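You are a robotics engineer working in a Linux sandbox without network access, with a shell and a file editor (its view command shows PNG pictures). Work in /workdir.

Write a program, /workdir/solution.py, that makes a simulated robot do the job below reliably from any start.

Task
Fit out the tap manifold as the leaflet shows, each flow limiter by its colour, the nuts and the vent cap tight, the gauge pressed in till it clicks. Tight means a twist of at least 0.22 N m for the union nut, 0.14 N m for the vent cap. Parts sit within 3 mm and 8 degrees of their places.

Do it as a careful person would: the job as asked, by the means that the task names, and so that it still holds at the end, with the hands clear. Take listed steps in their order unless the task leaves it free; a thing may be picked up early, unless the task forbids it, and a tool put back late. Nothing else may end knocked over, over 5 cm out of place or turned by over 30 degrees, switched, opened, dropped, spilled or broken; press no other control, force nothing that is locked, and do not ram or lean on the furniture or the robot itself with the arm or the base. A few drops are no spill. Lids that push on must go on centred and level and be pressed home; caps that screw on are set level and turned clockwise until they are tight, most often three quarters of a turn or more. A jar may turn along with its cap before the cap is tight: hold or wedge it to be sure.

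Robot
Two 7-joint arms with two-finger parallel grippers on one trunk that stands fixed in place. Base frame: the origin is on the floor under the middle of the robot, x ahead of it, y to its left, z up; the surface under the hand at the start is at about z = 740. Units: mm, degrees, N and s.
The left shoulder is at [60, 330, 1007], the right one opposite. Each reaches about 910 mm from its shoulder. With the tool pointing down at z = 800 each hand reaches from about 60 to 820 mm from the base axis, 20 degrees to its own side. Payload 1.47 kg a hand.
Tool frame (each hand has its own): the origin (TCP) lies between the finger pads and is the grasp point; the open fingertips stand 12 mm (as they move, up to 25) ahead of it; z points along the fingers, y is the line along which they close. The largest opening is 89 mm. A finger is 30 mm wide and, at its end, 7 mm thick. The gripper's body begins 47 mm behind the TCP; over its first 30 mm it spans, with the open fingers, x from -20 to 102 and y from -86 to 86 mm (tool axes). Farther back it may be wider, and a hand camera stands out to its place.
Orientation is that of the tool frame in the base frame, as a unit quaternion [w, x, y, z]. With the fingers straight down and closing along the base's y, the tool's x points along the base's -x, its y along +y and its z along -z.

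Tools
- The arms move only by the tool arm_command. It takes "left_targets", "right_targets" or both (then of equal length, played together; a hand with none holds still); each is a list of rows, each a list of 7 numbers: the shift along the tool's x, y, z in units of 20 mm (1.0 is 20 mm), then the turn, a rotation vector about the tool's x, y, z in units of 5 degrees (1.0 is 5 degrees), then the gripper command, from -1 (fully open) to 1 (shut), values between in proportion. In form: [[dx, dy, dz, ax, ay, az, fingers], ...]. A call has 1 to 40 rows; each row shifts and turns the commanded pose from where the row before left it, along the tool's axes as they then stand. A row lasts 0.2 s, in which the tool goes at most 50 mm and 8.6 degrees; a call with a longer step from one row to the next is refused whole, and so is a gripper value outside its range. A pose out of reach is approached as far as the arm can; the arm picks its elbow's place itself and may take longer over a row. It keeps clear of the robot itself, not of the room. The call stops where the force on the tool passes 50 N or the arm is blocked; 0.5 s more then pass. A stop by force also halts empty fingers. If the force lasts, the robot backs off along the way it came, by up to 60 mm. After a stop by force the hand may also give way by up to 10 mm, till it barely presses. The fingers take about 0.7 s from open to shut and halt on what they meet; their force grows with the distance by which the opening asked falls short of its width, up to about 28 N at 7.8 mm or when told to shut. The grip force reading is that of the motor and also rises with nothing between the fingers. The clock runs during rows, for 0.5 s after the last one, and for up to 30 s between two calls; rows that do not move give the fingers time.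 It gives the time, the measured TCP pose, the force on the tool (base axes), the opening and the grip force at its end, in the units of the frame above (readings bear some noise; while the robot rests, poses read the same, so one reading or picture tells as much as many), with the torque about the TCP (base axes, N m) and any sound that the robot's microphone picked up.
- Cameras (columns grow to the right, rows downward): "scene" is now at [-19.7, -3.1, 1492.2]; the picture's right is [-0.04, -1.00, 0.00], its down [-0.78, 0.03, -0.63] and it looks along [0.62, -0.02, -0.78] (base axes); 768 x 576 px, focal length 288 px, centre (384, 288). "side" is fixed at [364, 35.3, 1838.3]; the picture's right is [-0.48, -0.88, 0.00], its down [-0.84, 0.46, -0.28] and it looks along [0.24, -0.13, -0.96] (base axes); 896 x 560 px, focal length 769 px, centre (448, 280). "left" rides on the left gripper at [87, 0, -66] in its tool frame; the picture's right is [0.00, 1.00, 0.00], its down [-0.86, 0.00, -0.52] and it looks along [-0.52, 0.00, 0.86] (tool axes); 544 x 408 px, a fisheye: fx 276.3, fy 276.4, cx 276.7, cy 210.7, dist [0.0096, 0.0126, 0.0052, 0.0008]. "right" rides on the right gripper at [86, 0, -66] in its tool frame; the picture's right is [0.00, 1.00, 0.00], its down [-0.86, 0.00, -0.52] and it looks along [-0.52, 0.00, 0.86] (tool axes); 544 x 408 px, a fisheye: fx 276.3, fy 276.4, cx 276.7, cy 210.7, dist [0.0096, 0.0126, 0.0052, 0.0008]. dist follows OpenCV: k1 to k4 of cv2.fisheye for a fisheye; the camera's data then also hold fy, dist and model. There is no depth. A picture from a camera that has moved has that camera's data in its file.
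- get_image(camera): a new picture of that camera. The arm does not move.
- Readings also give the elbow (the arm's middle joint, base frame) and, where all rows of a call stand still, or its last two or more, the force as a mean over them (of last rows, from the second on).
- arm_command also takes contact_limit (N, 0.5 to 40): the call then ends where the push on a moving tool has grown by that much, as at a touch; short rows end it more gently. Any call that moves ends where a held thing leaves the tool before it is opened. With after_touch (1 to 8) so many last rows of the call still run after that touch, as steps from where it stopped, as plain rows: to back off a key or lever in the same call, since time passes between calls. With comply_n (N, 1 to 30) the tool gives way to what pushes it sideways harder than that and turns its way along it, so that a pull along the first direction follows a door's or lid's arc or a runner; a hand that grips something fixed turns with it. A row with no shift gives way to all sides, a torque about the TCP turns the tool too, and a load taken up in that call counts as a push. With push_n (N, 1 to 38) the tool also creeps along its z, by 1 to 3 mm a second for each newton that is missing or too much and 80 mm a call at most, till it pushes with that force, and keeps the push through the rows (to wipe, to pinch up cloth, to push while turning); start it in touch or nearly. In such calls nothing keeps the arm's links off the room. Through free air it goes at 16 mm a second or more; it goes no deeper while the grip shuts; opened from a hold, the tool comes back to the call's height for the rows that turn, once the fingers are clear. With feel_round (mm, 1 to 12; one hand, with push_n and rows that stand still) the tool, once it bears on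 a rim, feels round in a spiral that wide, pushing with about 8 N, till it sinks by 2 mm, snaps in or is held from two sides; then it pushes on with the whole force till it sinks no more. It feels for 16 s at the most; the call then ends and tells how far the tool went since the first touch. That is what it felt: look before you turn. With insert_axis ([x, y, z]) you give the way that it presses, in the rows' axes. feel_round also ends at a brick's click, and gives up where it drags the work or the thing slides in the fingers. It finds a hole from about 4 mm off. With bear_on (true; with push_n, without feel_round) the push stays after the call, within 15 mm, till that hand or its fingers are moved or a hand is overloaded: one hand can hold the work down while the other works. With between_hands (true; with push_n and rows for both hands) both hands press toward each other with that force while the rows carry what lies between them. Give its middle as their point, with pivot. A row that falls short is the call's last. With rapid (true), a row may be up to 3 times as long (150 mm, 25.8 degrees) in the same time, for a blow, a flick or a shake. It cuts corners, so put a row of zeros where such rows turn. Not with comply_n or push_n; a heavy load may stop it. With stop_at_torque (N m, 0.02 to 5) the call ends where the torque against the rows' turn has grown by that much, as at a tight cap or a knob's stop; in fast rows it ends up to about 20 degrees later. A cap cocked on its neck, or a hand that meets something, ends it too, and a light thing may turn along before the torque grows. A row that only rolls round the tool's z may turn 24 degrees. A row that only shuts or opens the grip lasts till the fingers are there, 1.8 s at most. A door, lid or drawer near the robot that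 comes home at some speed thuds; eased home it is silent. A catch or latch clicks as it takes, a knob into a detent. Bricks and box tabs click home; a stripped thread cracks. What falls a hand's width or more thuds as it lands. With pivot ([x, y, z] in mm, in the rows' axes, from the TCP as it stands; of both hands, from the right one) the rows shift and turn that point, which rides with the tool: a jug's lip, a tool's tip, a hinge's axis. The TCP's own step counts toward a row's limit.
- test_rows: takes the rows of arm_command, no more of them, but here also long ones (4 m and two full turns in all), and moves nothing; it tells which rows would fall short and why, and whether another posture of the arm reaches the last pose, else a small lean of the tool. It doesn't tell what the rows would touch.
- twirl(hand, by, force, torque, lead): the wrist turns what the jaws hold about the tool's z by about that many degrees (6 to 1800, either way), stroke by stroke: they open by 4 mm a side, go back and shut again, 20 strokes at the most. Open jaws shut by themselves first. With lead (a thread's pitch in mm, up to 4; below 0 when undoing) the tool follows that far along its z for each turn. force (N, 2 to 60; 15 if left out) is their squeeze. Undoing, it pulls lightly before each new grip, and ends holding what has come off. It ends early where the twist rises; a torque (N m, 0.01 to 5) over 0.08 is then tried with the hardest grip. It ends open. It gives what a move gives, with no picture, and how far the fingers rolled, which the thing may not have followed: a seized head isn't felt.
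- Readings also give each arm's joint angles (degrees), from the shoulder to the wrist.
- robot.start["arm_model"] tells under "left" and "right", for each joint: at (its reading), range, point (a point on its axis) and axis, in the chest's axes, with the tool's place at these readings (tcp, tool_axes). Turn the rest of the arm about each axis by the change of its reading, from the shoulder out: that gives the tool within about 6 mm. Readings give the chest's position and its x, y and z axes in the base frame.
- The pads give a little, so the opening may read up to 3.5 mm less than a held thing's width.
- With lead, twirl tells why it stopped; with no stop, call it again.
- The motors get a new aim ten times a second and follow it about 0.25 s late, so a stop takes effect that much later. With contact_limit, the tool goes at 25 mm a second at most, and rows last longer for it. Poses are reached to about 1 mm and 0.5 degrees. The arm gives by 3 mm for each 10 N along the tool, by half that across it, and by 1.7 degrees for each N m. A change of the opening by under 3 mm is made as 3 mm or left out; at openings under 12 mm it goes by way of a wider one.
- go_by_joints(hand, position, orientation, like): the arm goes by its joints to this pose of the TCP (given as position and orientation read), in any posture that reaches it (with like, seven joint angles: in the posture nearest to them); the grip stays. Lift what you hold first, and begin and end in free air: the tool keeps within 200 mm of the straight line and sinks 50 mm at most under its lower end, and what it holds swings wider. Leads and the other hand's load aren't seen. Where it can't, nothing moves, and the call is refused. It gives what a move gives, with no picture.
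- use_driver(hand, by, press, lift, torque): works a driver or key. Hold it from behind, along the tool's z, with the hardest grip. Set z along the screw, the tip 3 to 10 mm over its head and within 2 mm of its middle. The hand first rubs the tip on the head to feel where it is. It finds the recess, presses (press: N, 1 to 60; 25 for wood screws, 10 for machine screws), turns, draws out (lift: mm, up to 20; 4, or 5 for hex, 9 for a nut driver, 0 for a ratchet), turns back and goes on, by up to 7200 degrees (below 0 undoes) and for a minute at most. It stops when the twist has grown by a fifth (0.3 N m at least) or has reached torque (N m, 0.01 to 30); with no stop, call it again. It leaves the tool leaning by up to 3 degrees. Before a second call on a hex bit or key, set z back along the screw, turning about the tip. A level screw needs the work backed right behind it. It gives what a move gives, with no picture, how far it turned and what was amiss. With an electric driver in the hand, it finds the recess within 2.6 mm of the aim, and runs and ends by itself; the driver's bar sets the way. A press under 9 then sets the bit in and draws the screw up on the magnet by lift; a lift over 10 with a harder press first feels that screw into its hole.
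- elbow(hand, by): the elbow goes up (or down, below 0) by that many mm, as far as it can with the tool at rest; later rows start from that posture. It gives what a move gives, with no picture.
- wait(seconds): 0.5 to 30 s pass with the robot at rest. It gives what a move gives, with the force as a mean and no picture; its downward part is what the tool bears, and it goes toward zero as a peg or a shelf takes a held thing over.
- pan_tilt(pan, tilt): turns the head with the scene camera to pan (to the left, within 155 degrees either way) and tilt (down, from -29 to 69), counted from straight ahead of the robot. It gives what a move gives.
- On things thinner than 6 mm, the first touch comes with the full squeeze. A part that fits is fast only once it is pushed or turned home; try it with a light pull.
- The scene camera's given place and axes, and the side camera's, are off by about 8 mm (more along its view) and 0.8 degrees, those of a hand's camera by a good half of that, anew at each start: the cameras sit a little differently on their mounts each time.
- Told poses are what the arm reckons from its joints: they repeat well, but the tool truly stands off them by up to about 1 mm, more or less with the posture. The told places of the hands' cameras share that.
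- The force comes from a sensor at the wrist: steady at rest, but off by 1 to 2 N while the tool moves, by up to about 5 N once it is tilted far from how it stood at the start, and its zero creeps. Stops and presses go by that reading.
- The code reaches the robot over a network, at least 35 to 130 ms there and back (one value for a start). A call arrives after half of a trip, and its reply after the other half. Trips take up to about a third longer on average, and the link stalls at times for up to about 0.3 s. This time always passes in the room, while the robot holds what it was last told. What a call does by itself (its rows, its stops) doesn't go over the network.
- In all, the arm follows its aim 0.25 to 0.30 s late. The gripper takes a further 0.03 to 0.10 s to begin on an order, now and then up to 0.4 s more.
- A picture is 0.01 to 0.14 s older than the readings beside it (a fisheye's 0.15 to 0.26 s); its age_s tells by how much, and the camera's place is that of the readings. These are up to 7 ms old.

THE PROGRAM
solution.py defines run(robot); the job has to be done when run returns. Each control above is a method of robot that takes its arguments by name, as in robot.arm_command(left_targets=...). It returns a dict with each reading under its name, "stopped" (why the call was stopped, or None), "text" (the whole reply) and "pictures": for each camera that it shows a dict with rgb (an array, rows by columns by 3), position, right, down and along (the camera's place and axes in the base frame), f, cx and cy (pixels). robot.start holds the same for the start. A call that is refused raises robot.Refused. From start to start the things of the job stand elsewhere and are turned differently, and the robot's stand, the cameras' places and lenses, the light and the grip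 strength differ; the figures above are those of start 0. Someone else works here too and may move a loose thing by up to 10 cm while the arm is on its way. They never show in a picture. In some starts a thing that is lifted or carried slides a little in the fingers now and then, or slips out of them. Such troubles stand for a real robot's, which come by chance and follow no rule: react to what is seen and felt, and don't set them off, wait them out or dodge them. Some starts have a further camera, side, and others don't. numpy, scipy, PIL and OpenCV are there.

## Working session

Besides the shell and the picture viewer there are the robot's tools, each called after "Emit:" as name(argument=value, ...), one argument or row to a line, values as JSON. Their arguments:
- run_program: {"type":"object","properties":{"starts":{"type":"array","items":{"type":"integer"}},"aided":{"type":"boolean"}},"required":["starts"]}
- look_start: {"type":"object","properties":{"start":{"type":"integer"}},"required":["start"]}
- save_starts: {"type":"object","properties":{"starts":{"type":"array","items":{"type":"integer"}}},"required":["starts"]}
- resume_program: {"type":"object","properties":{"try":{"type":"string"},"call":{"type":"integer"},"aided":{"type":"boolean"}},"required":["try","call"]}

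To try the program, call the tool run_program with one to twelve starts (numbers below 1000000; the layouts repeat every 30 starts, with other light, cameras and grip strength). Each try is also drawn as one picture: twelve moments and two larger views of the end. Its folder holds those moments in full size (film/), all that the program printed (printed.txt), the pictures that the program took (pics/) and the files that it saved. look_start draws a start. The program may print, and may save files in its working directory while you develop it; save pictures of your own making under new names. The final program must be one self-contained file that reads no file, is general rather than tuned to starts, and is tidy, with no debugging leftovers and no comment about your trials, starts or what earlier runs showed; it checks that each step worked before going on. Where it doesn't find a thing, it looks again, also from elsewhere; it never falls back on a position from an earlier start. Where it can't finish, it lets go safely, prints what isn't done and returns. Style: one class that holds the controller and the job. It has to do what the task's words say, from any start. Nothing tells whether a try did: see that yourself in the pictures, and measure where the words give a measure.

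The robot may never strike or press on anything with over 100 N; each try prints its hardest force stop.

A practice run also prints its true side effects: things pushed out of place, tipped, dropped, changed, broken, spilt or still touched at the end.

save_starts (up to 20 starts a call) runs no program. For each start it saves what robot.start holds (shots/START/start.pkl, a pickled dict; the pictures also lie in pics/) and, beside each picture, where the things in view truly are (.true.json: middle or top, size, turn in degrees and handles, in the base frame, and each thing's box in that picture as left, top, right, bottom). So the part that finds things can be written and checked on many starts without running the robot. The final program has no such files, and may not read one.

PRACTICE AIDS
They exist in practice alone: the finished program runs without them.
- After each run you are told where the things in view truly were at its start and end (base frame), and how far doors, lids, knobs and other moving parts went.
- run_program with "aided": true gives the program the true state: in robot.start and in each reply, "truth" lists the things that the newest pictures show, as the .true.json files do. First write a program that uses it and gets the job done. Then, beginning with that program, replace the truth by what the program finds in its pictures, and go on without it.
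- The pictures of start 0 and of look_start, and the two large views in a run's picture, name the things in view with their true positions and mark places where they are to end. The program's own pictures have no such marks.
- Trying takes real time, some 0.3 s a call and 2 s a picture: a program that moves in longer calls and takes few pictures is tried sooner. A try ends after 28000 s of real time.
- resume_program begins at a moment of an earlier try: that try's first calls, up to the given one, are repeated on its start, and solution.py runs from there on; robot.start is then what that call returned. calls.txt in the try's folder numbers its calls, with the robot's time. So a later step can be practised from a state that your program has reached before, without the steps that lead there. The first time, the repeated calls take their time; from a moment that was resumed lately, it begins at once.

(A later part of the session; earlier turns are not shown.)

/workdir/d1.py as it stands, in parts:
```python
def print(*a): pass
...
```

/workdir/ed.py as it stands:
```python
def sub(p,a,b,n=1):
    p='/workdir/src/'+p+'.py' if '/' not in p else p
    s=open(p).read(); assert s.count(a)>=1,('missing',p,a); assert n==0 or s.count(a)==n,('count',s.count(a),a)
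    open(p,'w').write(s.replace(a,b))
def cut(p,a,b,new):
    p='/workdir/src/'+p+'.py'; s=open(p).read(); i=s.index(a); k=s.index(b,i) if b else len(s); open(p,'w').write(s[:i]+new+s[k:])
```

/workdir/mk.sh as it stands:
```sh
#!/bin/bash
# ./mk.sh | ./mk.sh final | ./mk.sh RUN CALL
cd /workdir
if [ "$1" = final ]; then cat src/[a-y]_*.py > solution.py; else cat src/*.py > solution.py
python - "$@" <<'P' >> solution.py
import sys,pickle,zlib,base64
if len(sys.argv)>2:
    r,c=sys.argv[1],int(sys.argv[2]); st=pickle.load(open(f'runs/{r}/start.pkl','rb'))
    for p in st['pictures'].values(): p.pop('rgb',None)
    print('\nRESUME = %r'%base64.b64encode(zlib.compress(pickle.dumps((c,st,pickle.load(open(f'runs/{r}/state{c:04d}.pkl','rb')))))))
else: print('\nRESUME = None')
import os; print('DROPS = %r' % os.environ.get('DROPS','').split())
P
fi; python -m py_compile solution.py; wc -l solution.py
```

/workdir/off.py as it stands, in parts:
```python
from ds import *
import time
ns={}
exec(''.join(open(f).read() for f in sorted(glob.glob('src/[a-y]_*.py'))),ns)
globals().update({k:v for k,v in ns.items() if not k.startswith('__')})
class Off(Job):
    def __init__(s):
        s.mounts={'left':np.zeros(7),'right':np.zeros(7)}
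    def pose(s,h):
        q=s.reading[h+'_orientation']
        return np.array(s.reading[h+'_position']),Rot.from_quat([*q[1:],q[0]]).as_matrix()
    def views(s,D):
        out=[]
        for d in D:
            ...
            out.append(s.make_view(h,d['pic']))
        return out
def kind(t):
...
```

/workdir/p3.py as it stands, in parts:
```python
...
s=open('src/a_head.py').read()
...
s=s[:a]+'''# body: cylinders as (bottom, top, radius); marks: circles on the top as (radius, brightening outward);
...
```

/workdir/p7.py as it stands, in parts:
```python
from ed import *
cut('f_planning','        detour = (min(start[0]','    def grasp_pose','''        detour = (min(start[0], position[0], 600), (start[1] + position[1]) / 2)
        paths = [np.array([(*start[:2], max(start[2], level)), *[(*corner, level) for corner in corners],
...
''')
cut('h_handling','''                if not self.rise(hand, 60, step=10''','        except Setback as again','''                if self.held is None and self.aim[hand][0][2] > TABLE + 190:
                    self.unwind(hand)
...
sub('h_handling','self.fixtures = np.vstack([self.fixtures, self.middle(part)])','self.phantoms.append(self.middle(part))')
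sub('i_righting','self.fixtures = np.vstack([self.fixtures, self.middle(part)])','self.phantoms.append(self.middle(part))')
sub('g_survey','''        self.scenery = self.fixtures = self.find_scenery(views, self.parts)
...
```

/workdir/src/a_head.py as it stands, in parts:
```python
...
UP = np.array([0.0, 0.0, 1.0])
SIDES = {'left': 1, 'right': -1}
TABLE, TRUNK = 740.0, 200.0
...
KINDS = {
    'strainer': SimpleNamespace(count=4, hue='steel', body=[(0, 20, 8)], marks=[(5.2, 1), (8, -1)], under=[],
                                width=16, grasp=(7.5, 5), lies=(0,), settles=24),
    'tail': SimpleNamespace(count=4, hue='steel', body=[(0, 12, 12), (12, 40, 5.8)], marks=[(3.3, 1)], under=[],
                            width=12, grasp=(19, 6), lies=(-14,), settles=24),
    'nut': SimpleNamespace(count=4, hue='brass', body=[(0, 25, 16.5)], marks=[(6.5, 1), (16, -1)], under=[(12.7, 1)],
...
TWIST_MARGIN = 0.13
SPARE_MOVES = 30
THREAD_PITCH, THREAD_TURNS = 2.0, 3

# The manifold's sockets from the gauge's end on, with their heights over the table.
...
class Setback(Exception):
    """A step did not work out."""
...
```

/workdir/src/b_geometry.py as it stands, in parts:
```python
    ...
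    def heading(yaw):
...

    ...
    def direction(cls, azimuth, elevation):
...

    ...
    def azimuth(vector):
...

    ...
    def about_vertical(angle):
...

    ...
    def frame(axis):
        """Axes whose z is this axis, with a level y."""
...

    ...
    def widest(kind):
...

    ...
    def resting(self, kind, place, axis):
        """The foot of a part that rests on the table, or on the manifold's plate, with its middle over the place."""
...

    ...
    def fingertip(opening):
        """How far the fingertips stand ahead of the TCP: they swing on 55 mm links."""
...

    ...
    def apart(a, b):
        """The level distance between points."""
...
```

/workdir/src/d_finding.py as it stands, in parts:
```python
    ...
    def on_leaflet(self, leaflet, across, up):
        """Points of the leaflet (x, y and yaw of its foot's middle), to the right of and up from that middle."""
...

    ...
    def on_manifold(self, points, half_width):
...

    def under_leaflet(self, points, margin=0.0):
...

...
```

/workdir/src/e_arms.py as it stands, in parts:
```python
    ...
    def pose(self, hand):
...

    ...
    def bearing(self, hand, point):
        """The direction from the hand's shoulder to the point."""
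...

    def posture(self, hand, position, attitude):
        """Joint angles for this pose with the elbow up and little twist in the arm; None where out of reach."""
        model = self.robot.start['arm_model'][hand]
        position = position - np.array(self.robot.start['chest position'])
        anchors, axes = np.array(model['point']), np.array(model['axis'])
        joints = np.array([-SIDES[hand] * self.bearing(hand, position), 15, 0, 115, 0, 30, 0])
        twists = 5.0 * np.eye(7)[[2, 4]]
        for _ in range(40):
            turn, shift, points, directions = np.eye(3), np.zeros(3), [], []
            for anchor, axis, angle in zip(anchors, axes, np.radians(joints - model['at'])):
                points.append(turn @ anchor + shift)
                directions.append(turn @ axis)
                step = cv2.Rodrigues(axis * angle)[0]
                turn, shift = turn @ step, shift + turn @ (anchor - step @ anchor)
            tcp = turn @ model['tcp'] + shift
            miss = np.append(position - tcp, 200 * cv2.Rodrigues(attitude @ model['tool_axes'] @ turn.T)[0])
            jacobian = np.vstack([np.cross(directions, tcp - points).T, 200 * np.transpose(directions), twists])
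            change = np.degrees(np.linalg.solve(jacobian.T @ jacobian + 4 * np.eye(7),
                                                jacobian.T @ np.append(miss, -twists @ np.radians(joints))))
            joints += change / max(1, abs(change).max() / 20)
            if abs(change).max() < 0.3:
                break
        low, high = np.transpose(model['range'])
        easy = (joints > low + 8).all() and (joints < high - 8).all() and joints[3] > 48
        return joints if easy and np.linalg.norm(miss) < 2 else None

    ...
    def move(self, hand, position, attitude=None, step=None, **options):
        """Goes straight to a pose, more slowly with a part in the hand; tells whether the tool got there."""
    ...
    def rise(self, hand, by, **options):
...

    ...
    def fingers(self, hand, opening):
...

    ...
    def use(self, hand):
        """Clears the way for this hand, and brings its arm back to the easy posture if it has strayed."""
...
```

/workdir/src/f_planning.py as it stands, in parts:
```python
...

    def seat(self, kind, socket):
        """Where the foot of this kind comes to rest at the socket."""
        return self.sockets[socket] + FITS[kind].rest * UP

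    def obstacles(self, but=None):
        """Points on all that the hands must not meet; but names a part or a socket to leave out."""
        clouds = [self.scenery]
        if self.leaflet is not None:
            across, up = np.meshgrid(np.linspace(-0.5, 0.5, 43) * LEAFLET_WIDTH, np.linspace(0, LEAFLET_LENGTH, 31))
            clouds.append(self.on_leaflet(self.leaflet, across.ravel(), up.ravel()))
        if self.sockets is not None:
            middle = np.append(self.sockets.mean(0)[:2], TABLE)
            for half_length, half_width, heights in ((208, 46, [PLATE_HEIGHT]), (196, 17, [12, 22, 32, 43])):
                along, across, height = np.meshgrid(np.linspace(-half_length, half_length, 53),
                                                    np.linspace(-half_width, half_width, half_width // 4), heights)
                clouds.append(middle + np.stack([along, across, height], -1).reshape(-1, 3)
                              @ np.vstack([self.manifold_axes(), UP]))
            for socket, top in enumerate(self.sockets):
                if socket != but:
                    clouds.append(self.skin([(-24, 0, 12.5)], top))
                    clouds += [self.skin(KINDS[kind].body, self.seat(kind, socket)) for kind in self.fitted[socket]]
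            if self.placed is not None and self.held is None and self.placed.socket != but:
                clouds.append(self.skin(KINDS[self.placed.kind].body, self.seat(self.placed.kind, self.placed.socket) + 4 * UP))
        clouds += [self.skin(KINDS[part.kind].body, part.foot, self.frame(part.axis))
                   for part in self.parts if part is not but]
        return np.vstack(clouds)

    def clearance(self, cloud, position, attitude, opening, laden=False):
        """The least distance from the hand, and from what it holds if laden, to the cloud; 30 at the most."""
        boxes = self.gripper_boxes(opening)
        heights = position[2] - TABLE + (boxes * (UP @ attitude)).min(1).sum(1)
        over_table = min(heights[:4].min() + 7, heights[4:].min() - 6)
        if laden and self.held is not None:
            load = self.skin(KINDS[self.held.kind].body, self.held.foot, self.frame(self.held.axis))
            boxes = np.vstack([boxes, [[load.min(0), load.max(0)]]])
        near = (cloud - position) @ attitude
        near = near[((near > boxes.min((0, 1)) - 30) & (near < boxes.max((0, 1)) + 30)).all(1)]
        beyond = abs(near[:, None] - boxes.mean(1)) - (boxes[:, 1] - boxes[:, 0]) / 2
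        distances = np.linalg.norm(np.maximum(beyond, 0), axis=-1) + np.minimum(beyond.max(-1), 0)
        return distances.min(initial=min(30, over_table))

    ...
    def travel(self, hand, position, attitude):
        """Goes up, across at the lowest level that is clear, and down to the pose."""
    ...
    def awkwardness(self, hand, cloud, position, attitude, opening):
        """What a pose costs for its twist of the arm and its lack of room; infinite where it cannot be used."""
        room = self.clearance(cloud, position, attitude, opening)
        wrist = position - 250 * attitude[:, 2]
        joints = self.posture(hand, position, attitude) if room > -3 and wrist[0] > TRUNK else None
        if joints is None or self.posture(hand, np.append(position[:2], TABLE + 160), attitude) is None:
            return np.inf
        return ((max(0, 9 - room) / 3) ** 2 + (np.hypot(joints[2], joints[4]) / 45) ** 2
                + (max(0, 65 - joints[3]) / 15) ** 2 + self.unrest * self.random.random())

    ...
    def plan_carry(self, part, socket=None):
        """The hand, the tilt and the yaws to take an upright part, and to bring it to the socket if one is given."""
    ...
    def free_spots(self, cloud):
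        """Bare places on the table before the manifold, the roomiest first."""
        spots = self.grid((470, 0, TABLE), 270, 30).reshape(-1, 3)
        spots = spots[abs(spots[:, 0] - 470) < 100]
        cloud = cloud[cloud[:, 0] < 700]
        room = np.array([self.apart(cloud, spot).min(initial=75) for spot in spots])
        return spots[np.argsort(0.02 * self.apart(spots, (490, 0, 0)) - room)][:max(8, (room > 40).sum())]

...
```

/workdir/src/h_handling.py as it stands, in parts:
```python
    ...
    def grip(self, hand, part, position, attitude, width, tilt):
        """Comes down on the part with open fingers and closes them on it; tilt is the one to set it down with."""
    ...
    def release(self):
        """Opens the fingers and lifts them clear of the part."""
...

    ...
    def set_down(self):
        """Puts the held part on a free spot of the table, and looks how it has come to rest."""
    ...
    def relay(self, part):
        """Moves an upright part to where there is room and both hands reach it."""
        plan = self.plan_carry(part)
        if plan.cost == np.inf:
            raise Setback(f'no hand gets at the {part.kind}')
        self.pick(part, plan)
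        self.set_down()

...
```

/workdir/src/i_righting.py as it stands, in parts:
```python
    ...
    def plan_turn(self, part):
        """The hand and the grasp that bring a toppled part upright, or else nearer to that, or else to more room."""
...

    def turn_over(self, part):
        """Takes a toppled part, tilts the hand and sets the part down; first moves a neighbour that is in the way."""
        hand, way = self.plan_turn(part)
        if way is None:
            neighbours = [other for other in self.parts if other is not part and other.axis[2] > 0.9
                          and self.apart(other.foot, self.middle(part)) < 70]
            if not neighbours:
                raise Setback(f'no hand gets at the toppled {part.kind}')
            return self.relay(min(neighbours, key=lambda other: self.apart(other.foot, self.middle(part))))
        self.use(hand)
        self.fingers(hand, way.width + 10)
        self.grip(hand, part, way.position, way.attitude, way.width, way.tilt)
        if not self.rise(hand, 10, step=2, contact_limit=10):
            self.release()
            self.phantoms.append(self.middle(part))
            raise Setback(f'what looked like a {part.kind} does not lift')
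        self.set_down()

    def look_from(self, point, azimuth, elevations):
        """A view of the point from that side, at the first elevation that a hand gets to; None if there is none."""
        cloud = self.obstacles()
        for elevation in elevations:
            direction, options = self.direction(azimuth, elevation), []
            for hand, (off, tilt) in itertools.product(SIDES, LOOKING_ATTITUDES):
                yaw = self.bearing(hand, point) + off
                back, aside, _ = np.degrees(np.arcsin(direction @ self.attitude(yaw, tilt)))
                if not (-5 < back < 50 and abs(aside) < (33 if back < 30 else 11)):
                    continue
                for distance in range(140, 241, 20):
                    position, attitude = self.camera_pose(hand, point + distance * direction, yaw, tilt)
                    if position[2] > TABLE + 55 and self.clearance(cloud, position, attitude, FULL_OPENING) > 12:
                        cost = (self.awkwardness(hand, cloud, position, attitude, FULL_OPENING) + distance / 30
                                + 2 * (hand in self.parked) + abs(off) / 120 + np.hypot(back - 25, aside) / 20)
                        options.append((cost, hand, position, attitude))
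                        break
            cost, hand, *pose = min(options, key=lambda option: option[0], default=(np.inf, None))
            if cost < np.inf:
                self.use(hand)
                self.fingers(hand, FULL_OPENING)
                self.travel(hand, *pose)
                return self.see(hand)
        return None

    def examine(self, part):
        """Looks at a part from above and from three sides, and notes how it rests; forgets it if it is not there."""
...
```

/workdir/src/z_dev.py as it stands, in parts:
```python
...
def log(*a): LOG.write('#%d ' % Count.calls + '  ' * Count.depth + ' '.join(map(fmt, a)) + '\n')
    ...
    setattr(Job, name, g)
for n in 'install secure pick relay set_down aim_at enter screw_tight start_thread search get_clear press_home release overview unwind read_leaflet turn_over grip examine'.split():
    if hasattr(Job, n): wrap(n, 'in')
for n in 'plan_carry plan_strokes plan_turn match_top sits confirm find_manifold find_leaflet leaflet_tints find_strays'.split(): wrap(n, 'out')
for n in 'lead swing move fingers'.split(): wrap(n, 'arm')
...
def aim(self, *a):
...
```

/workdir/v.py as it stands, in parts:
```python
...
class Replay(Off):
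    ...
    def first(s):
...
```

```bash
cd /workdir; cat > p9.py <<'E'
from ed import *
cut('i_righting','    def turn_over(self, part):','    def look_from','''    def turn_over(self, part):
        """Takes a toppled part, tilts the hand and sets the part down."""
        hand, way = self.plan_turn(part)
        if way is None:
            return self.make_room(part)
        self.use(hand)
        self.fingers(hand, way.width + 10)
        self.grip(hand, part, way.position, way.attitude, way.width, way.tilt)
        if not self.rise(hand, 10, step=2, contact_limit=10):
            self.release()
            self.phantoms.append(self.middle(part))
            raise Setback(f'what looked like a {part.kind} does not lift')
        self.set_down()

    def ways_to_push(self, part, cloud):
        """The level shifts that take a part clear of what it lies against, each with a cost; the cheapest first."""
        middle, ways = self.middle(part), []
        low = cloud[(cloud[:, 2] > self.outside(part)[:, 2].min() + 2) & (cloud[:, 2] < TABLE + 45)]
        for shift in map(self.heading, range(0, 360, 20)):
            rooms = [self.apart(low, middle + step * shift).min(initial=70) for step in np.linspace(0, PUSH, 7)]
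            if min(rooms) > min(rooms[0], self.widest(part.kind)[2] + 5) - 2:
                ways.append((self.apart(middle + PUSH * shift, WORK_SPOT) / 25 - rooms[-1] / 10, shift))
        return sorted(ways, key=lambda way: way[0])

    def plan_push(self, part):
        """The hand, its attitude, and the start and end of a push with the shut fingertips."""
        middle, skin, cloud = self.middle(part), self.outside(part), self.obstacles(but=part)
        cloud = cloud[self.apart(cloud, middle) < 400]
        best = (np.inf, None, None, None, None)
        for (cost, shift), hand in itertools.product(self.ways_to_push(part, cloud), SIDES):
            for off, lean, roll in itertools.product(range(-90, 91, 30), (15, 30, 45), range(-90, 91, 45)):
                if cost + (abs(off) + abs(roll)) / 90 < best[0] - 2:
                    attitude = self.attitude(self.bearing(hand, middle) + off, lean) @ self.about_vertical(roll)
                    tip = np.append(middle[:2], skin[:, 2].min() + 4 + abs(attitude[2, :2]) @ [15, 7.5])
                    end = tip - self.fingertip(0) * attitude[:, 2] + (PUSH - 20) * shift
                    start = end - PUSH * shift
                    while self.clearance(skin, start, attitude, 0) < 3:
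                        start = start - 3 * shift
                    if self.clearance(cloud, (start + end) / 2, attitude, 0) > 0:
                        total = cost + sum(self.awkwardness(hand, cloud, place, attitude, 0) for place in (start, end)) / 2
                        best = min(best, (total, hand, attitude, start, end), key=lambda option: option[0])
        return best[1:]

    def make_room(self, part):
        """For a part that no grasp gets at: moves an upright neighbour away, or else pushes the part into the open."""
        for other in sorted(self.parts, key=lambda other: self.apart(other.foot, self.middle(part))):
            if (other is not part and other.axis[2] > 0.9 and self.apart(other.foot, self.middle(part)) < 70
                    and self.plan_carry(other).cost < np.inf):
                return self.relay(other)
        hand, attitude, start, end = self.plan_push(part)
        if hand is None:
            raise Setback(f'no hand gets at the {part.kind}')
        self.use(hand)
        self.fingers(hand, 0)
        self.travel(hand, start + 45 * UP, attitude)
        if self.move(hand, start, step=8, contact_limit=5) or self.pose(hand)[0][2] < start[2] + 5:
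            self.move(hand, np.append(end[:2], self.aim[hand][0][2]), step=3, contact_limit=6)
            part.foot = part.foot + (self.aim[hand][0] - start) * [1, 1, 0]
        self.rise(hand, 45, step=15)
        self.examine(part)

''')
sub('h_handling','''            raise Setback(f'no hand gets at the {part.kind}')
''','''            return self.make_room(part)
''')
sub('a_head','SPARE_MOVES = 30\n','SPARE_MOVES = 30\nPUSH, WORK_SPOT = 55.0, (490, 0, 0)\n')
sub('f_planning','self.apart(spots, (490, 0, 0))','self.apart(spots, WORK_SPOT)')
sub('f_planning','''    def seat(self''','''    def outside(self, part):
        return self.skin(KINDS[part.kind].body, part.foot, self.frame(part.axis))

    def seat(self''')
sub('f_planning','''        clouds += [self.skin(KINDS[part.kind].body, part.foot, self.frame(part.axis))
                   for part in self.parts if part is not but]''','''        clouds += [self.outside(part) for part in self.parts if part is not but]''')
sub('f_planning','self.skin(KINDS[self.held.kind].body, self.held.foot, self.frame(self.held.axis))','self.outside(self.held)')
sub('h_handling','self.skin(KINDS[part.kind].body, part.foot, self.frame(part.axis))','self.outside(part)')
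sub('f_planning','''            clouds.append(self.on_leaflet(self.leaflet, across.ravel(), up.ravel()))
''','''            sheet = self.on_leaflet(self.leaflet, across.ravel(), up.ravel())
            clouds += [sheet, sheet * [1, 1, 0] + (TABLE + 4) * UP]
''')
sub('z_dev',"'install secure pick","'install secure make_room pick")
sub('z_dev',"plan_turn match_top","plan_turn plan_push match_top")
E
python p9.py; ./mk.sh; ls runs/025_start23/state11*; cat > t18.py <<'E'
from v import *
np.set_printoptions(suppress=True,precision=2,linewidth=200)
def mk(r,call):
    st=sorted(glob.glob(f'runs/{r}/state*.pkl')); j=Replay(r,[i for i,s in enumerate(st) if int(s[-8:-4])>=call][0]); j.unrest=0; return j
if __name__=='__main__':
    j=mk('025_start23',1144); p=j.parts[0]; print(p)
    t=time.time(); print(j.plan_push(p),time.time()-t)
E
python t18.py
```

```text
1651 solution.py
runs/025_start23/state1144.pkl
runs/025_start23/state1146.pkl
runs/025_start23/state1148.pkl
runs/025_start23/state1150.pkl
runs/025_start23/state1152.pkl
runs/025_start23/state1154.pkl
runs/025_start23/state1156.pkl
runs/025_start23/state1158.pkl
runs/025_start23/state1160.pkl
runs/025_start23/state1162.pkl
runs/025_start23/state1164.pkl
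runs/025_start23/state1166.pkl
runs/025_start23/state1168.pkl
runs/025_start23/state1170.pkl
runs/025_start23/state1172.pkl
runs/025_start23/state1174.pkl
runs/025_start23/state1176.pkl
runs/025_start23/state1178.pkl
runs/025_start23/state1180.pkl
runs/025_start23/state1182.pkl
runs/025_start23/state1184.pkl
runs/025_start23/state1186.pkl
runs/025_start23/state1188.pkl
runs/025_start23/state1190.pkl
runs/025_start23/state1192.pkl
runs/025_start23/state1194.pkl
runs/025_start23/state1196.pkl
runs/025_start23/state1198.pkl
namespace(kind='cap', foot=array([ 839.64, -213.05,  753.  ]), axis=array([-0.34,  0.94,  0.  ]), score=np.float64(0.4008032756875312))
('right', array([[ 0.63, -0.55,  0.55],
       [-0.78, -0.45,  0.45],
       [ 0.  , -0.71, -0.71]]), array([ 873.26, -215.43,  766.46]), array([ 788.26, -215.43,  766.46])) 4.64976954460144
```

```bash
cd /workdir; cat > t19.py <<'E'
from v import *
import re
np.set_printoptions(suppress=True,precision=0,linewidth=200)
rng=np.random.default_rng(int(sys.argv[1])); runs=[r[5:] for r in glob.glob('runs/025*')+glob.glob('runs/024_start1[1237]')]
for it in range(int(sys.argv[2])):
    r=rng.choice(runs); L=open(f'runs/{r}/log.txt').read()
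    ms=list(re.finditer(r'^#(\d+) install \{kind=(\w+) foot=\[(.*?)\].*\} (\d)',L,re.M)); m=ms[rng.integers(len(ms))]
    st=sorted(glob.glob(f'runs/{r}/state*.pkl')); j=Replay(r,[i for i,s in enumerate(st) if int(s[-8:-4])==int(m[1])][0]); j.unrest=0
    k=m[2]; f=np.array(m[3].split(),float); p=min(j.parts,key=lambda p:j.apart(p.foot,f)); cloud=j.obstacles(but=p)
    for _ in range(100):
        c=f+rng.random()*(j.sockets[int(m[4])]-f)*0.8+rng.normal(0,35,3); az=rng.random()*360
        p.axis=j.direction(az,rng.choice(KINDS[k].lies)) if rng.random()<0.8 else -UP
        def hit(c):
            p.foot=j.resting(k,c,p.axis); s=j.outside(p); near=cloud[(j.apart(cloud,c)<45)&(cloud[:,2]>s[:,2].min()+1)]
            return j.on_manifold(c,18) or j.under_leaflet(c) or (len(near) and np.linalg.norm(near[:,None]-s,axis=-1).min()<4.5)
        if hit(c): continue
        if abs(p.axis[2])<0.1 and k!='gauge':
            for _ in range(int(rng.random()*60)):
                d=3*j.heading(az+90)
                if hit(c+d): break
                c=c+d
        hit(c); break
    t=time.time(); h,w=j.plan_turn(p); res='turn'
    if w is None:
        res='relay' if any(o is not p and j.apart(o.foot,c)<70 and j.plan_carry(o).cost<np.inf for o in j.parts) else 'push' if j.plan_push(p)[0] else 'FAIL'
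    elif abs(w.axis[1])>0.9 or abs(w.tilt-np.degrees(np.arcsin(w.attitude[2,0])))<1: res='carry'
    print(res,r,m[1],k,c[:2],'az %d el %d'%(az,np.degrees(np.arcsin(p.axis[2]))),'man',(c-j.sockets.mean(0))[:2],'leaf',j.leaflet,'%.0fs'%(time.time()-t),flush=True)
E
nohup python t19.py 1 200 > tmp/mc1.txt 2>&1 &
./mk.sh 025_start23 1144
```

```text
1651 solution.py
```

Emit:
resume_program(
  try="025_start23",
  call=1144,
  aided=true,
)

```text
start 23: the program ran to its end; ended at 2095 s after 220 calls; force stops 0; side effects: none; picture: runs/026_start23/film.png
truly, at the start (base frame, mm): mesh strainer middle [467.0, -122.0, 750.0], turned -175.0 degrees; green flow limiter middle [408.0, -131.0, 748.0], turned 52.0 degrees; hose tail middle [598.0, 58.0, 760.0], turned -3.0 degrees; mesh strainer middle [608.0, -38.0, 750.0], turned -33.0 degrees; orange flow limiter middle [651.0, -454.0, 748.0], turned 146.0 degrees; hose tail middle [424.0, 92.0, 760.0], turned -20.0 degrees; mesh strainer middle [406.0, 287.0, 750.0], turned -105.0 degrees; blue flow limiter middle [455.0, -203.0, 748.0], turned -83.0 degrees; hose tail middle [554.0, 324.0, 760.0], turned -11.0 degrees; mesh strainer middle [546.0, -73.0, 750.0], turned 119.0 degrees; green flow limiter middle [396.0, -238.0, 748.0], turned 5.0 degrees; hose tail middle [415.0, 183.0, 760.0], turned 23.0 degrees; union nut middle [552.0, -134.0, 752.0], turned 61.0 degrees; union nut middle [575.0, -249.0, 752.0], turned -96.0 degrees; union nut middle [592.0, -330.0, 752.0], turned -7.0 degrees; union nut middle [746.0, -383.0, 752.0], turned 53.0 degrees
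truly, at the end (base frame, mm): mesh strainer middle [687.0, -139.0, 801.0], turned 162.0 degrees; green flow limiter middle [686.0, 60.0, 819.0], turned 81.0 degrees; hose tail middle [686.0, -139.0, 838.0], turned 66.0 degrees; mesh strainer middle [686.0, -7.0, 801.0], turned -20.0 degrees; orange flow limiter middle [686.0, -7.0, 819.0], turned -172.0 degrees; hose tail middle [686.0, -72.0, 838.0], turned -48.0 degrees; mesh strainer middle [686.0, 59.0, 801.0], turned -128.0 degrees; blue flow limiter middle [686.0, -72.0, 819.0], turned -75.0 degrees; hose tail middle [686.0, 60.0, 838.0], turned -11.0 degrees; mesh strainer middle [686.0, -73.0, 801.0], turned 123.0 degrees; green flow limiter middle [686.0, -138.0, 819.0], turned 5.0 degrees; hose tail middle [686.0, -7.0, 838.0], turned -18.0 degrees; union nut middle [686.0, 59.0, 821.0], turned 106.0 degrees; union nut middle [686.0, -7.0, 821.0], turned -93.0 degrees; union nut middle [686.0, -73.0, 821.0], turned 12.0 degrees; union nut middle [686.0, -139.0, 821.0], turned 64.0 degrees
The manifold is fitted out.
```

```bash
cd /workdir; head -30 runs/026_start23/log.txt | cut -c1-220; grep EXAM runs/026_start23/log.txt; awk '{print $1}' tmp/mc1.txt | sort | uniq -c; grep "FAIL\|push\|Error" tmp/mc1.txt
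```

```text
#1144 turn_over {kind=cap foot=[ 839.6 -213.1  753. ] axis=[-0.3  0.9  0. ] score=0.40}
#1144   plan_turn {kind=cap foot=[ 839.6 -213.1  753. ] axis=[-0.3  0.9  0. ] score=0.40} -> (None None)
#1144   make_room {kind=cap foot=[ 839.6 -213.1  753. ] axis=[-0.3  0.9  0. ] score=0.40}
#1144     plan_push {kind=cap foot=[ 839.6 -213.1  753. ] axis=[-0.3  0.9  0. ] score=0.40} -> (right R [ 873.3 -215.4  766.5] [ 788.3 -215.4  766.5])
#1145     fingers right 0 -> None [ 808.6 -297.4  833.1] e[ 0.4 -0.2 -0.2] F[-0.7, 0.0, -0.9] T[-0.04, -0.14, 0.0] op0.0 
#1149     examine {kind=cap foot=[ 781.1 -214.1  753. ] axis=[-0.3  0.9  0. ] score=0.40}
#1167     EXAMINED cap v0-3 True [ 792.1 -199.7  753. ] az 90 el 0
#1167 turn_over {kind=cap foot=[ 792.1 -208.7  753. ] axis=[0. 1. 0.] score=0.40}
#1167   plan_turn {kind=cap foot=[ 792.1 -208.7  753. ] axis=[0. 1. 0.] score=0.40} -> (None None)
#1167   make_room {kind=cap foot=[ 792.1 -208.7  753. ] axis=[0. 1. 0.] score=0.40}
#1167     plan_push {kind=cap foot=[ 792.1 -208.7  753. ] axis=[0. 1. 0.] score=0.40} -> (right R [ 817.7 -189.5  772.4] [ 759.4 -238.3  772.4])
#1168     fingers right 0 -> None [ 716.5 -234.   803.3] e[1.  0.1 0.2] F[-0.8, 0.0, -1.0] T[-0.01, -0.12, 0.02] op0.0 
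#1173     examine {kind=cap foot=[ 792.1 -208.7  753. ] axis=[0. 1. 0.] score=0.40}
#1193     EXAMINED cap v4-7 True [ 802.  -204.7  753. ] az 90 el 0
#1193 turn_over {kind=cap foot=[ 802.  -213.7  753. ] axis=[0. 1. 0.] score=0.40}
#1193   plan_turn {kind=cap foot=[ 802.  -213.7  753. ] axis=[0. 1. 0.] score=0.40} -> (right {kind=cap foot=[-5.5  9.  19. ] axis=[-0. -1. -0.] width=18 tilt=40 attitude=R position=[ 794.  -204.7  771.1] cost=0.06})
#1194   grip right {kind=cap foot=[ 802.  -213.7  753. ] axis=[0. 1. 0.] score=0.40} [ 794.  -204.7  771.1] R 18 40
#1199     fingers right 0 -> None [ 794.3 -205.   772.2] e[ 0.2 -0.3  0.7] F[1.4, -0.4, 1.8] T[-0.01, 0.11, -0.02] op18.7 
#1202   set_down
#1206     lead [505.4  -7.2 751. ] -> False [493.5  -4.7 773.9] e[0. 0. 0.] F[-1.0, -0.2, -0.5] T[0.05, -0.21, -0.07] op18.4 STOP the force on the tool changed by as much as was asked; the commanded 
#1206     release
#1208     examine {kind=cap foot=[505.4  -7.2 753. ] axis=[-0.6  0.8  0. ]}
#1219       unwind right
#1223     EXAMINED cap v9-12 True [499.9   1.7 753. ] az 130 el 0
#1223 turn_over {kind=cap foot=[505.7  -5.2 753. ] axis=[-0.6  0.8  0. ]}
#1223   plan_turn {kind=cap foot=[505.7  -5.2 753. ] axis=[-0.6  0.8  0. ]} -> (left {kind=cap foot=[-15.8   0.   21.4] axis=[ 1.  -0.  -0.2] width=26.50 tilt=64.00 attitude=R position=[492.7  10.3 770.3] cost=2.86})
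#1225   grip left {kind=cap foot=[505.7  -5.2 753. ] axis=[-0.6  0.8  0. ]} [492.7  10.3 770.3] R 26.50 64.00
#1228     fingers left 0 -> None [493.1  10.2 769.9] e[ 0.3 -0.  -0.3] F[-0.3, 0.2, -0.4] T[-0.05, -0.05, -0.03] op26.9 
#1231   set_down
#1235     lead [498.3  31.1 740.9] -> False [489.   37.8 766.8] e[0. 0. 0.] F[0.2, 0.7, 2.1] T[0.07, 0.17, -0.12] op26.9 STOP the force on the tool changed by as much as was asked; the commanded 
#1167     EXAMINED cap v0-3 True [ 792.1 -199.7  753. ] az 90 el 0
#1193     EXAMINED cap v4-7 True [ 802.  -204.7  753. ] az 90 el 0
#1223     EXAMINED cap v9-12 True [499.9   1.7 753. ] az 130 el 0
#1253     EXAMINED cap v14-17 True [497.1  33.1 749. ] az 0 el 90
      4 FAIL
     63 carry
      4 push
    129 turn
push 024_start13 787 gauge [707. 291.] az 201 el 33 man [ 21. 231.] leaf [817.  28.   3.] 0s
FAIL 025_start21 489 strainer [776.  53.] az 242 el 0 man [39. 93.] leaf [886. -47.   0.] 9s
push 025_start18 860 gauge [890. 290.] az 225 el 33 man [204. 180.] leaf [841.  28.   0.] 8s
FAIL 025_start20 150 strainer [719. 121.] az 108 el 0 man [33. 61.] leaf [757. -41.   0.] 2s
FAIL 025_start21 1873 cap [ 942. -419.] az 233 el 0 man [ 205. -379.] leaf [886. -47.   0.] 43s
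push 025_start24 555 tail [725. -84.] az 96 el -14 man [ 38. -95.] leaf [811.  61.  -3.] 6s
push 025_start22 1269 gauge [837. 207.] az 61 el 33 man [151. 298.] leaf [ 790. -116.   -4.] 1s
FAIL 025_start24 416 tail [728.  -1.] az 90 el -14 man [ 42. -12.] leaf [811.  61.  -3.] 9s
```

```bash
cd /workdir; cat > p10.py <<'E'
from ed import *
sub('e_arms',"and joints[3] > 48\n","and joints[3] > 48 - 5 * self.unrest\n")
sub('f_planning',"TABLE + 160), attitude)","TABLE + 160 - 15 * self.unrest), attitude)")
E
python p10.py; cat > t20.py <<'E'
from t18 import *
for r,c,k,xy,az,el in (('025_start21',489,'strainer',(776,53),242,0),('025_start20',150,'strainer',(719,121),108,0),('025_start21',1873,'cap',(942,-419),233,0),('025_start24',416,'tail',(728,-1),90,-14)):
    j=mk(r,c); p=[p for p in j.parts if p.kind==k][0]; p.axis=j.direction(az,el); p.foot=j.resting(k,np.array([*xy,0.]),p.axis); j.parts=[p]
    for u in (0,2,4):
        j.unrest=u; h,w=j.plan_turn(p); print(r,k,u,h,w and (w.tilt,w.cost),[int(j.azimuth(s)) for _,s in j.ways_to_push(p,j.obstacles(but=p))],w is None and j.plan_push(p)[0])
E
python t20.py
```

```text
025_start21 strainer 0 None None [-40, 40, -19, 20, -59, 0, 59, -80, 80, -100, 100] None
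025_start21 strainer 2 None None [-40, 40, -19, 20, -59, 0, 59, -80, 80, -100, 100] None
025_start21 strainer 4 None None [-40, 40, -19, 20, -59, 0, 59, -80, 80, -100, 100] None
025_start20 strainer 0 None None [-80, -59, 80, 59] None
025_start20 strainer 2 None None [-80, -59, 80, 59] None
025_start20 strainer 4 None None [-80, -59, 80, 59] None
025_start21 cap 0 None None [140, 119, 160, 100, 180, 80, -160, 59, -140, 40, -120, 20, -100, 0, -80, -19, -59, -40] None
025_start21 cap 2 None None [140, 119, 160, 100, 180, 80, -160, 59, -140, 40, -120, 20, -100, 0, -80, -19, -59, -40] None
025_start21 cap 4 None None [140, 119, 160, 100, 180, 80, -160, 59, -140, 40, -120, 20, -100, 0, -80, -19, -59, -40] None
025_start24 tail 0 None None [59, -59, 80, -80, 40, -40, 100, 20, -19, 0] None
025_start24 tail 2 None None [59, -59, 80, -80, 40, -40, 100, 20, -19, 0] None
025_start24 tail 4 None None [59, -59, 80, -80, 40, -40, 100, 20, -19, 0] None
```

```bash
cd /workdir; python - <<'E'
from ed import *
sub('e_arms',"and joints[3] > 48 - 5 * self.unrest\n","and joints[3] > 48\n")
sub('f_planning',"TABLE + 160 - 15 * self.unrest), attitude)","TABLE + 160), attitude)")
E
./mk.sh; tail -2 solution.py; rm -rf runs/01[0-9]* runs/00*
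```

```text
1651 solution.py
RESUME = None
DROPS = []
```

Emit:
run_program(
  starts=[60,61,62,63,64,65,66,67,68,69],
)

```text
start 60: the program ran to its end; ended at 1511 s after 830 calls; force stops 0; side effects: none; picture: runs/027_start60/film.png
truly, at the start (base frame, mm): mesh strainer middle [586.0, -69.0, 750.0], turned 119.0 degrees; green flow limiter middle [485.0, -173.0, 748.0], turned 85.0 degrees; hose tail middle [754.0, 160.0, 760.0], turned -25.0 degrees; mesh strainer middle [594.0, -207.0, 750.0], turned 133.0 degrees; orange flow limiter middle [432.0, -389.0, 748.0], turned 29.0 degrees; hose tail middle [432.0, 67.0, 760.0], turned 142.0 degrees; mesh strainer middle [767.0, 5.0, 750.0], turned -124.0 degrees; blue flow limiter middle [384.0, -225.0, 748.0], turned -61.0 degrees; hose tail middle [581.0, 284.0, 760.0], turned 44.0 degrees; mesh strainer middle [592.0, 29.0, 750.0], turned -68.0 degrees; green flow limiter middle [500.0, -375.0, 748.0], turned -174.0 degrees; hose tail middle [495.0, 56.0, 760.0], turned -52.0 degrees; union nut middle [586.0, -118.0, 752.0], turned -61.0 degrees; union nut middle [578.0, -252.0, 752.0], turned 178.0 degrees; union nut middle [585.0, -338.0, 752.0], turned 165.0 degrees; union nut middle [691.0, -440.0, 752.0], turned -161.0 degrees
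truly, at the end (base frame, mm): mesh strainer middle [686.0, -123.0, 801.0], turned 83.0 degrees; green flow limiter middle [686.0, 9.0, 819.0], turned 108.0 degrees; hose tail middle [685.0, -57.0, 838.0], turned -48.0 degrees; mesh strainer middle [686.0, -189.0, 801.0], turned 129.0 degrees; orange flow limiter middle [686.0, -57.0, 819.0], turned 60.0 degrees; hose tail middle [687.0, -123.0, 838.0], turned 116.0 degrees; mesh strainer middle [686.0, -56.0, 801.0], turned -134.0 degrees; blue flow limiter middle [686.0, -123.0, 819.0], turned -60.0 degrees; hose tail middle [686.0, 9.0, 838.0], turned 23.0 degrees; mesh strainer middle [686.0, 9.0, 801.0], turned -54.0 degrees; green flow limiter middle [686.0, -189.0, 819.0], turned -158.0 degrees; hose tail middle [686.0, -189.0, 838.0], turned -79.0 degrees; union nut middle [686.0, 9.0, 821.0], turned -62.0 degrees; union nut middle [686.0, -57.0, 821.0], turned -175.0 degrees; union nut middle [686.0, -123.0, 821.0], turned 174.0 degrees; union nut middle [686.0, -189.0, 821.0], turned -143.0 degrees
The manifold is fitted out.

start 61: the program ran to its end; ended at 1133 s after 758 calls; force stops 0; side effects: none; picture: runs/027_start61/film.png
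truly, at the start (base frame, mm): mesh strainer middle [603.0, 45.0, 750.0], turned -102.0 degrees; green flow limiter middle [457.0, -143.0, 748.0], turned 142.0 degrees; hose tail middle [614.0, 374.0, 760.0], turned -94.0 degrees; mesh strainer middle [781.0, 414.0, 750.0], turned -51.0 degrees; orange flow limiter middle [631.0, -372.0, 748.0], turned -50.0 degrees; hose tail middle [458.0, 355.0, 760.0], turned 39.0 degrees; mesh strainer middle [739.0, 232.0, 750.0], turned 13.0 degrees; blue flow limiter middle [454.0, -103.0, 748.0], turned 99.0 degrees; hose tail middle [571.0, 360.0, 760.0], turned -89.0 degrees; mesh strainer middle [553.0, 263.0, 750.0], turned -176.0 degrees; green flow limiter middle [513.0, -174.0, 748.0], turned -15.0 degrees; hose tail middle [524.0, 66.0, 760.0], turned 30.0 degrees; union nut middle [543.0, -45.0, 752.0], turned -174.0 degrees; union nut middle [583.0, -148.0, 752.0], turned 173.0 degrees; union nut middle [698.0, -279.0, 752.0], turned -18.0 degrees; union nut middle [570.0, -212.0, 752.0], turned -96.0 degrees
truly, at the end (base frame, mm): mesh strainer middle [686.0, -89.0, 801.0], turned -127.0 degrees; green flow limiter middle [686.0, 109.0, 819.0], turned 172.0 degrees; hose tail middle [687.0, 110.0, 838.0], turned -119.0 degrees; mesh strainer middle [686.0, 109.0, 801.0], turned -82.0 degrees; orange flow limiter middle [686.0, 43.0, 819.0], turned -17.0 degrees; hose tail middle [687.0, -90.0, 838.0], turned -12.0 degrees; mesh strainer middle [686.0, -23.0, 801.0], turned -50.0 degrees; blue flow limiter middle [686.0, -22.0, 819.0], turned 95.0 degrees; hose tail middle [686.0, 43.0, 838.0], turned -118.0 degrees; mesh strainer middle [686.0, 44.0, 801.0], turned 160.0 degrees; green flow limiter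 middle [686.0, -89.0, 819.0], turned -12.0 degrees; hose tail middle [657.0, -101.0, 768.0], turned 10.0 degrees; union nut middle [543.0, -45.0, 752.0], turned -174.0 degrees; union nut middle [583.0, -148.0, 752.0], turned 173.0 degrees; union nut middle [698.0, -279.0, 752.0], turned -18.0 degrees; union nut middle [570.0, -212.0, 752.0], turned -96.0 degrees
Setback: the tail slipped in the fingers
Setback: the tail does not sit at its place
Not done: tail at tap 3, nut at tap 1, nut at tap 2, nut at tap 3, nut at tap 4, gauge at the gauge port, cap at the vent

start 62: the program ran to its end; ended at 1605 s after 929 calls; force stops 0; side effects: none; picture: runs/027_start62/film.png
truly, at the start (base frame, mm): mesh strainer middle [572.0, 203.0, 750.0], turned -109.0 degrees; green flow limiter middle [515.0, -168.0, 748.0], turned 128.0 degrees; hose tail middle [550.0, 64.0, 760.0], turned -85.0 degrees; mesh strainer middle [407.0, 99.0, 750.0], turned 165.0 degrees; orange flow limiter middle [578.0, -341.0, 748.0], turned -147.0 degrees; hose tail middle [351.0, 303.0, 760.0], turned 50.0 degrees; mesh strainer middle [454.0, -11.0, 750.0], turned 5.0 degrees; blue flow limiter middle [512.0, -127.0, 748.0], turned -107.0 degrees; hose tail middle [749.0, 264.0, 760.0], turned 75.0 degrees; mesh strainer middle [416.0, 1.0, 750.0], turned -135.0 degrees; green flow limiter middle [653.0, -300.0, 748.0], turned 67.0 degrees; hose tail middle [597.0, -39.0, 760.0], turned -174.0 degrees; union nut middle [538.0, -52.0, 752.0], turned -89.0 degrees; union nut middle [593.0, -164.0, 752.0], turned -55.0 degrees; union nut middle [685.0, -356.0, 752.0], turned 160.0 degrees; union nut middle [674.0, -436.0, 752.0], turned -47.0 degrees
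truly, at the end (base frame, mm): mesh strainer middle [686.0, 109.0, 801.0], turned -126.0 degrees; green flow limiter middle [686.0, 109.0, 819.0], turned 154.0 degrees; hose tail middle [686.0, -23.0, 838.0], turned -85.0 degrees; mesh strainer middle [686.0, 43.0, 801.0], turned 123.0 degrees; orange flow limiter middle [686.0, 43.0, 819.0], turned -115.0 degrees; hose tail middle [686.0, 109.0, 838.0], turned 26.0 degrees; mesh strainer middle [686.0, -89.0, 801.0], turned 15.0 degrees; blue flow limiter middle [686.0, -23.0, 819.0], turned -85.0 degrees; hose tail middle [686.0, 43.0, 838.0], turned 55.0 degrees; mesh strainer middle [686.0, -23.0, 801.0], turned -126.0 degrees; green flow limiter middle [686.0, -88.0, 819.0], turned 84.0 degrees; hose tail middle [686.0, -88.0, 838.0], turned 178.0 degrees; union nut middle [686.0, 109.0, 821.0], turned -81.0 degrees; union nut middle [686.0, 43.0, 821.0], turned -49.0 degrees; union nut middle [686.0, -23.0, 821.0], turned 170.0 degrees; union nut middle [686.0, -89.0, 821.0], turned -27.0 degrees
Setback: the tail slipped in the fingers
The manifold is fitted out.

start 63: the simulator could not run this start; take another

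start 64: the simulator could not run this start; take another

start 65: the simulator could not run this start; take another

start 66: the program ran to its end; ended at 1481 s after 839 calls; force stops 0; side effects: none; picture: runs/027_start66/film.png
truly, at the start (base frame, mm): mesh strainer middle [487.0, 49.0, 750.0], turned 157.0 degrees; green flow limiter middle [541.0, -14.0, 748.0], turned -117.0 degrees; hose tail middle [534.0, 140.0, 760.0], turned 97.0 degrees; mesh strainer middle [500.0, 217.0, 750.0], turned 28.0 degrees; orange flow limiter middle [520.0, -273.0, 748.0], turned -146.0 degrees; hose tail middle [780.0, 254.0, 760.0], turned 134.0 degrees; mesh strainer middle [614.0, 371.0, 750.0], turned 145.0 degrees; blue flow limiter middle [593.0, -124.0, 748.0], turned 27.0 degrees; hose tail middle [768.0, -98.0, 760.0], turned 95.0 degrees; mesh strainer middle [619.0, 115.0, 750.0], turned -57.0 degrees; green flow limiter middle [408.0, -148.0, 748.0], turned -104.0 degrees; hose tail middle [543.0, 274.0, 760.0], turned 83.0 degrees; union nut middle [562.0, 45.0, 752.0], turned -49.0 degrees; union nut middle [582.0, -73.0, 752.0], turned -140.0 degrees; union nut middle [638.0, -227.0, 752.0], turned -95.0 degrees; union nut middle [574.0, -235.0, 752.0], turned -121.0 degrees
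truly, at the end (base frame, mm): mesh strainer middle [686.0, -89.0, 801.0], turned 129.0 degrees; green flow limiter middle [686.0, 109.0, 819.0], turned -101.0 degrees; hose tail middle [686.0, -23.0, 838.0], turned 84.0 degrees; mesh strainer middle [686.0, 44.0, 801.0], turned 6.0 degrees; orange flow limiter middle [686.0, 43.0, 819.0], turned -120.0 degrees; hose tail middle [687.0, 43.0, 838.0], turned 118.0 degrees; mesh strainer middle [686.0, 109.0, 801.0], turned 122.0 degrees; blue flow limiter middle [686.0, -23.0, 819.0], turned 40.0 degrees; hose tail middle [686.0, -88.0, 838.0], turned 98.0 degrees; mesh strainer middle [686.0, -23.0, 801.0], turned -59.0 degrees; green flow limiter middle [686.0, -89.0, 819.0], turned -110.0 degrees; hose tail middle [687.0, 109.0, 838.0], turned 70.0 degrees; union nut middle [686.0, 109.0, 821.0], turned -51.0 degrees; union nut middle [686.0, 43.0, 821.0], turned -147.0 degrees; union nut middle [686.0, -23.0, 821.0], turned -94.0 degrees; union nut middle [686.0, -89.0, 821.0], turned -123.0 degrees
The manifold is fitted out.

start 67: the program ran to its end; ended at 1994 s after 1169 calls; force stops 0; side effects: none; picture: runs/027_start67/film.png
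truly, at the start (base frame, mm): mesh strainer middle [636.0, 333.0, 750.0], turned 7.0 degrees; green flow limiter middle [554.0, -2.0, 748.0], turned -51.0 degrees; hose tail middle [555.0, 466.0, 760.0], turned 155.0 degrees; mesh strainer middle [543.0, 345.0, 750.0], turned 110.0 degrees; orange flow limiter middle [373.0, -137.0, 748.0], turned -130.0 degrees; hose tail middle [469.0, 118.0, 760.0], turned -52.0 degrees; mesh strainer middle [595.0, 355.0, 750.0], turned -78.0 degrees; blue flow limiter middle [483.0, -72.0, 748.0], turned -23.0 degrees; hose tail middle [578.0, 301.0, 760.0], turned 132.0 degrees; mesh strainer middle [758.0, -69.0, 750.0], turned 169.0 degrees; green flow limiter middle [500.0, -189.0, 748.0], turned -154.0 degrees; hose tail middle [532.0, 233.0, 760.0], turned 120.0 degrees; union nut middle [546.0, 71.0, 752.0], turned 101.0 degrees; union nut middle [564.0, -51.0, 752.0], turned -69.0 degrees; union nut middle [574.0, -186.0, 752.0], turned 153.0 degrees; union nut middle [604.0, -246.0, 752.0], turned 10.0 degrees
truly, at the end (base frame, mm): mesh strainer middle [686.0, 27.0, 801.0], turned -27.0 degrees; green flow limiter middle [686.0, 159.0, 819.0], turned -7.0 degrees; hose tail middle [686.0, 160.0, 838.0], turned 123.0 degrees; mesh strainer middle [686.0, 93.0, 801.0], turned 88.0 degrees; orange flow limiter middle [686.0, 93.0, 819.0], turned -95.0 degrees; hose tail middle [686.0, -39.0, 838.0], turned -56.0 degrees; mesh strainer middle [686.0, 159.0, 801.0], turned -93.0 degrees; blue flow limiter middle [686.0, 28.0, 819.0], turned -5.0 degrees; hose tail middle [687.0, 27.0, 838.0], turned 105.0 degrees; mesh strainer middle [686.0, -39.0, 801.0], turned 165.0 degrees; hose tail middle [687.0, 93.0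, 838.0], turned 107.0 degrees; union nut middle [686.0, 159.0, 821.0], turned 91.0 degrees; union nut middle [686.0, 93.0, 821.0], turned -68.0 degrees; union nut middle [686.0, 27.0, 821.0], turned 163.0 degrees; union nut middle [686.0, -39.0, 821.0], turned 13.0 degrees; pressure gauge middle [686.0, 225.0, 813.0], turned 82.0 degrees
Setback: the strainer was not gripped well
Setback: the tail slipped in the fingers
Setback: the cap slipped in the fingers
The manifold is fitted out.

start 68: the simulator could not run this start; take another

start 69: the program ran to its end; ended at 1841 s after 1036 calls; force stops 0; side effects: none; picture: runs/027_start69/film.png
truly, at the start (base frame, mm): mesh strainer middle [596.0, 172.0, 750.0], turned 48.0 degrees; green flow limiter middle [505.0, 49.0, 748.0], turned -109.0 degrees; hose tail middle [578.0, 389.0, 760.0], turned -163.0 degrees; mesh strainer middle [511.0, 417.0, 750.0], turned 41.0 degrees; orange flow limiter middle [487.0, -252.0, 748.0], turned 60.0 degrees; hose tail middle [794.0, 56.0, 760.0], turned -154.0 degrees; mesh strainer middle [628.0, -16.0, 750.0], turned -112.0 degrees; blue flow limiter middle [521.0, -165.0, 748.0], turned -59.0 degrees; hose tail middle [484.0, -114.0, 760.0], turned 97.0 degrees; mesh strainer middle [553.0, 94.0, 750.0], turned -151.0 degrees; green flow limiter middle [477.0, -207.0, 748.0], turned -108.0 degrees; hose tail middle [819.0, 318.0, 760.0], turned 85.0 degrees; union nut middle [576.0, -99.0, 752.0], turned -88.0 degrees; union nut middle [574.0, -182.0, 752.0], turned -30.0 degrees; union nut middle [594.0, -243.0, 752.0], turned -152.0 degrees; union nut middle [691.0, -328.0, 752.0], turned 37.0 degrees
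truly, at the end (base frame, mm): mesh strainer middle [686.0, -23.0, 801.0], turned 8.0 degrees; green flow limiter middle [686.0, 109.0, 819.0], turned -97.0 degrees; hose tail middle [687.0, 109.0, 838.0], turned 101.0 degrees; mesh strainer middle [686.0, 109.0, 801.0], turned 19.0 degrees; hose tail middle [686.0, -22.0, 838.0], turned -162.0 degrees; mesh strainer middle [686.0, -89.0, 801.0], turned -108.0 degrees; blue flow limiter middle [687.0, -23.0, 819.0], turned -41.0 degrees; hose tail middle [686.0, -89.0, 838.0], turned 92.0 degrees; mesh strainer middle [686.0, 44.0, 801.0], turned -123.0 degrees; hose tail middle [687.0, 43.0, 838.0], turned 60.0 degrees; union nut middle [686.0, 109.0, 821.0], turned -80.0 degrees; union nut middle [686.0, 43.0, 821.0], turned -21.0 degrees; union nut middle [686.0, -23.0, 821.0], turned -147.0 degrees; union nut middle [686.0, -89.0, 821.0], turned 47.0 degrees; pressure gauge middle [686.0, 175.0, 813.0], turned 155.0 degrees; vent cap middle [686.0, -155.0, 807.0], turned 61.0 degrees
Setback: the strainer did not go in
Setback: the strainer does not sit at its place
Setback: the strainer did not go in
Setback: the strainer does not sit at its place
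Setback: the strainer did not go in
Setback: the strainer does not sit at its place
Setback: the strainer did not go in
Setback: the strainer does not sit at its place
The manifold is fitted out.
```

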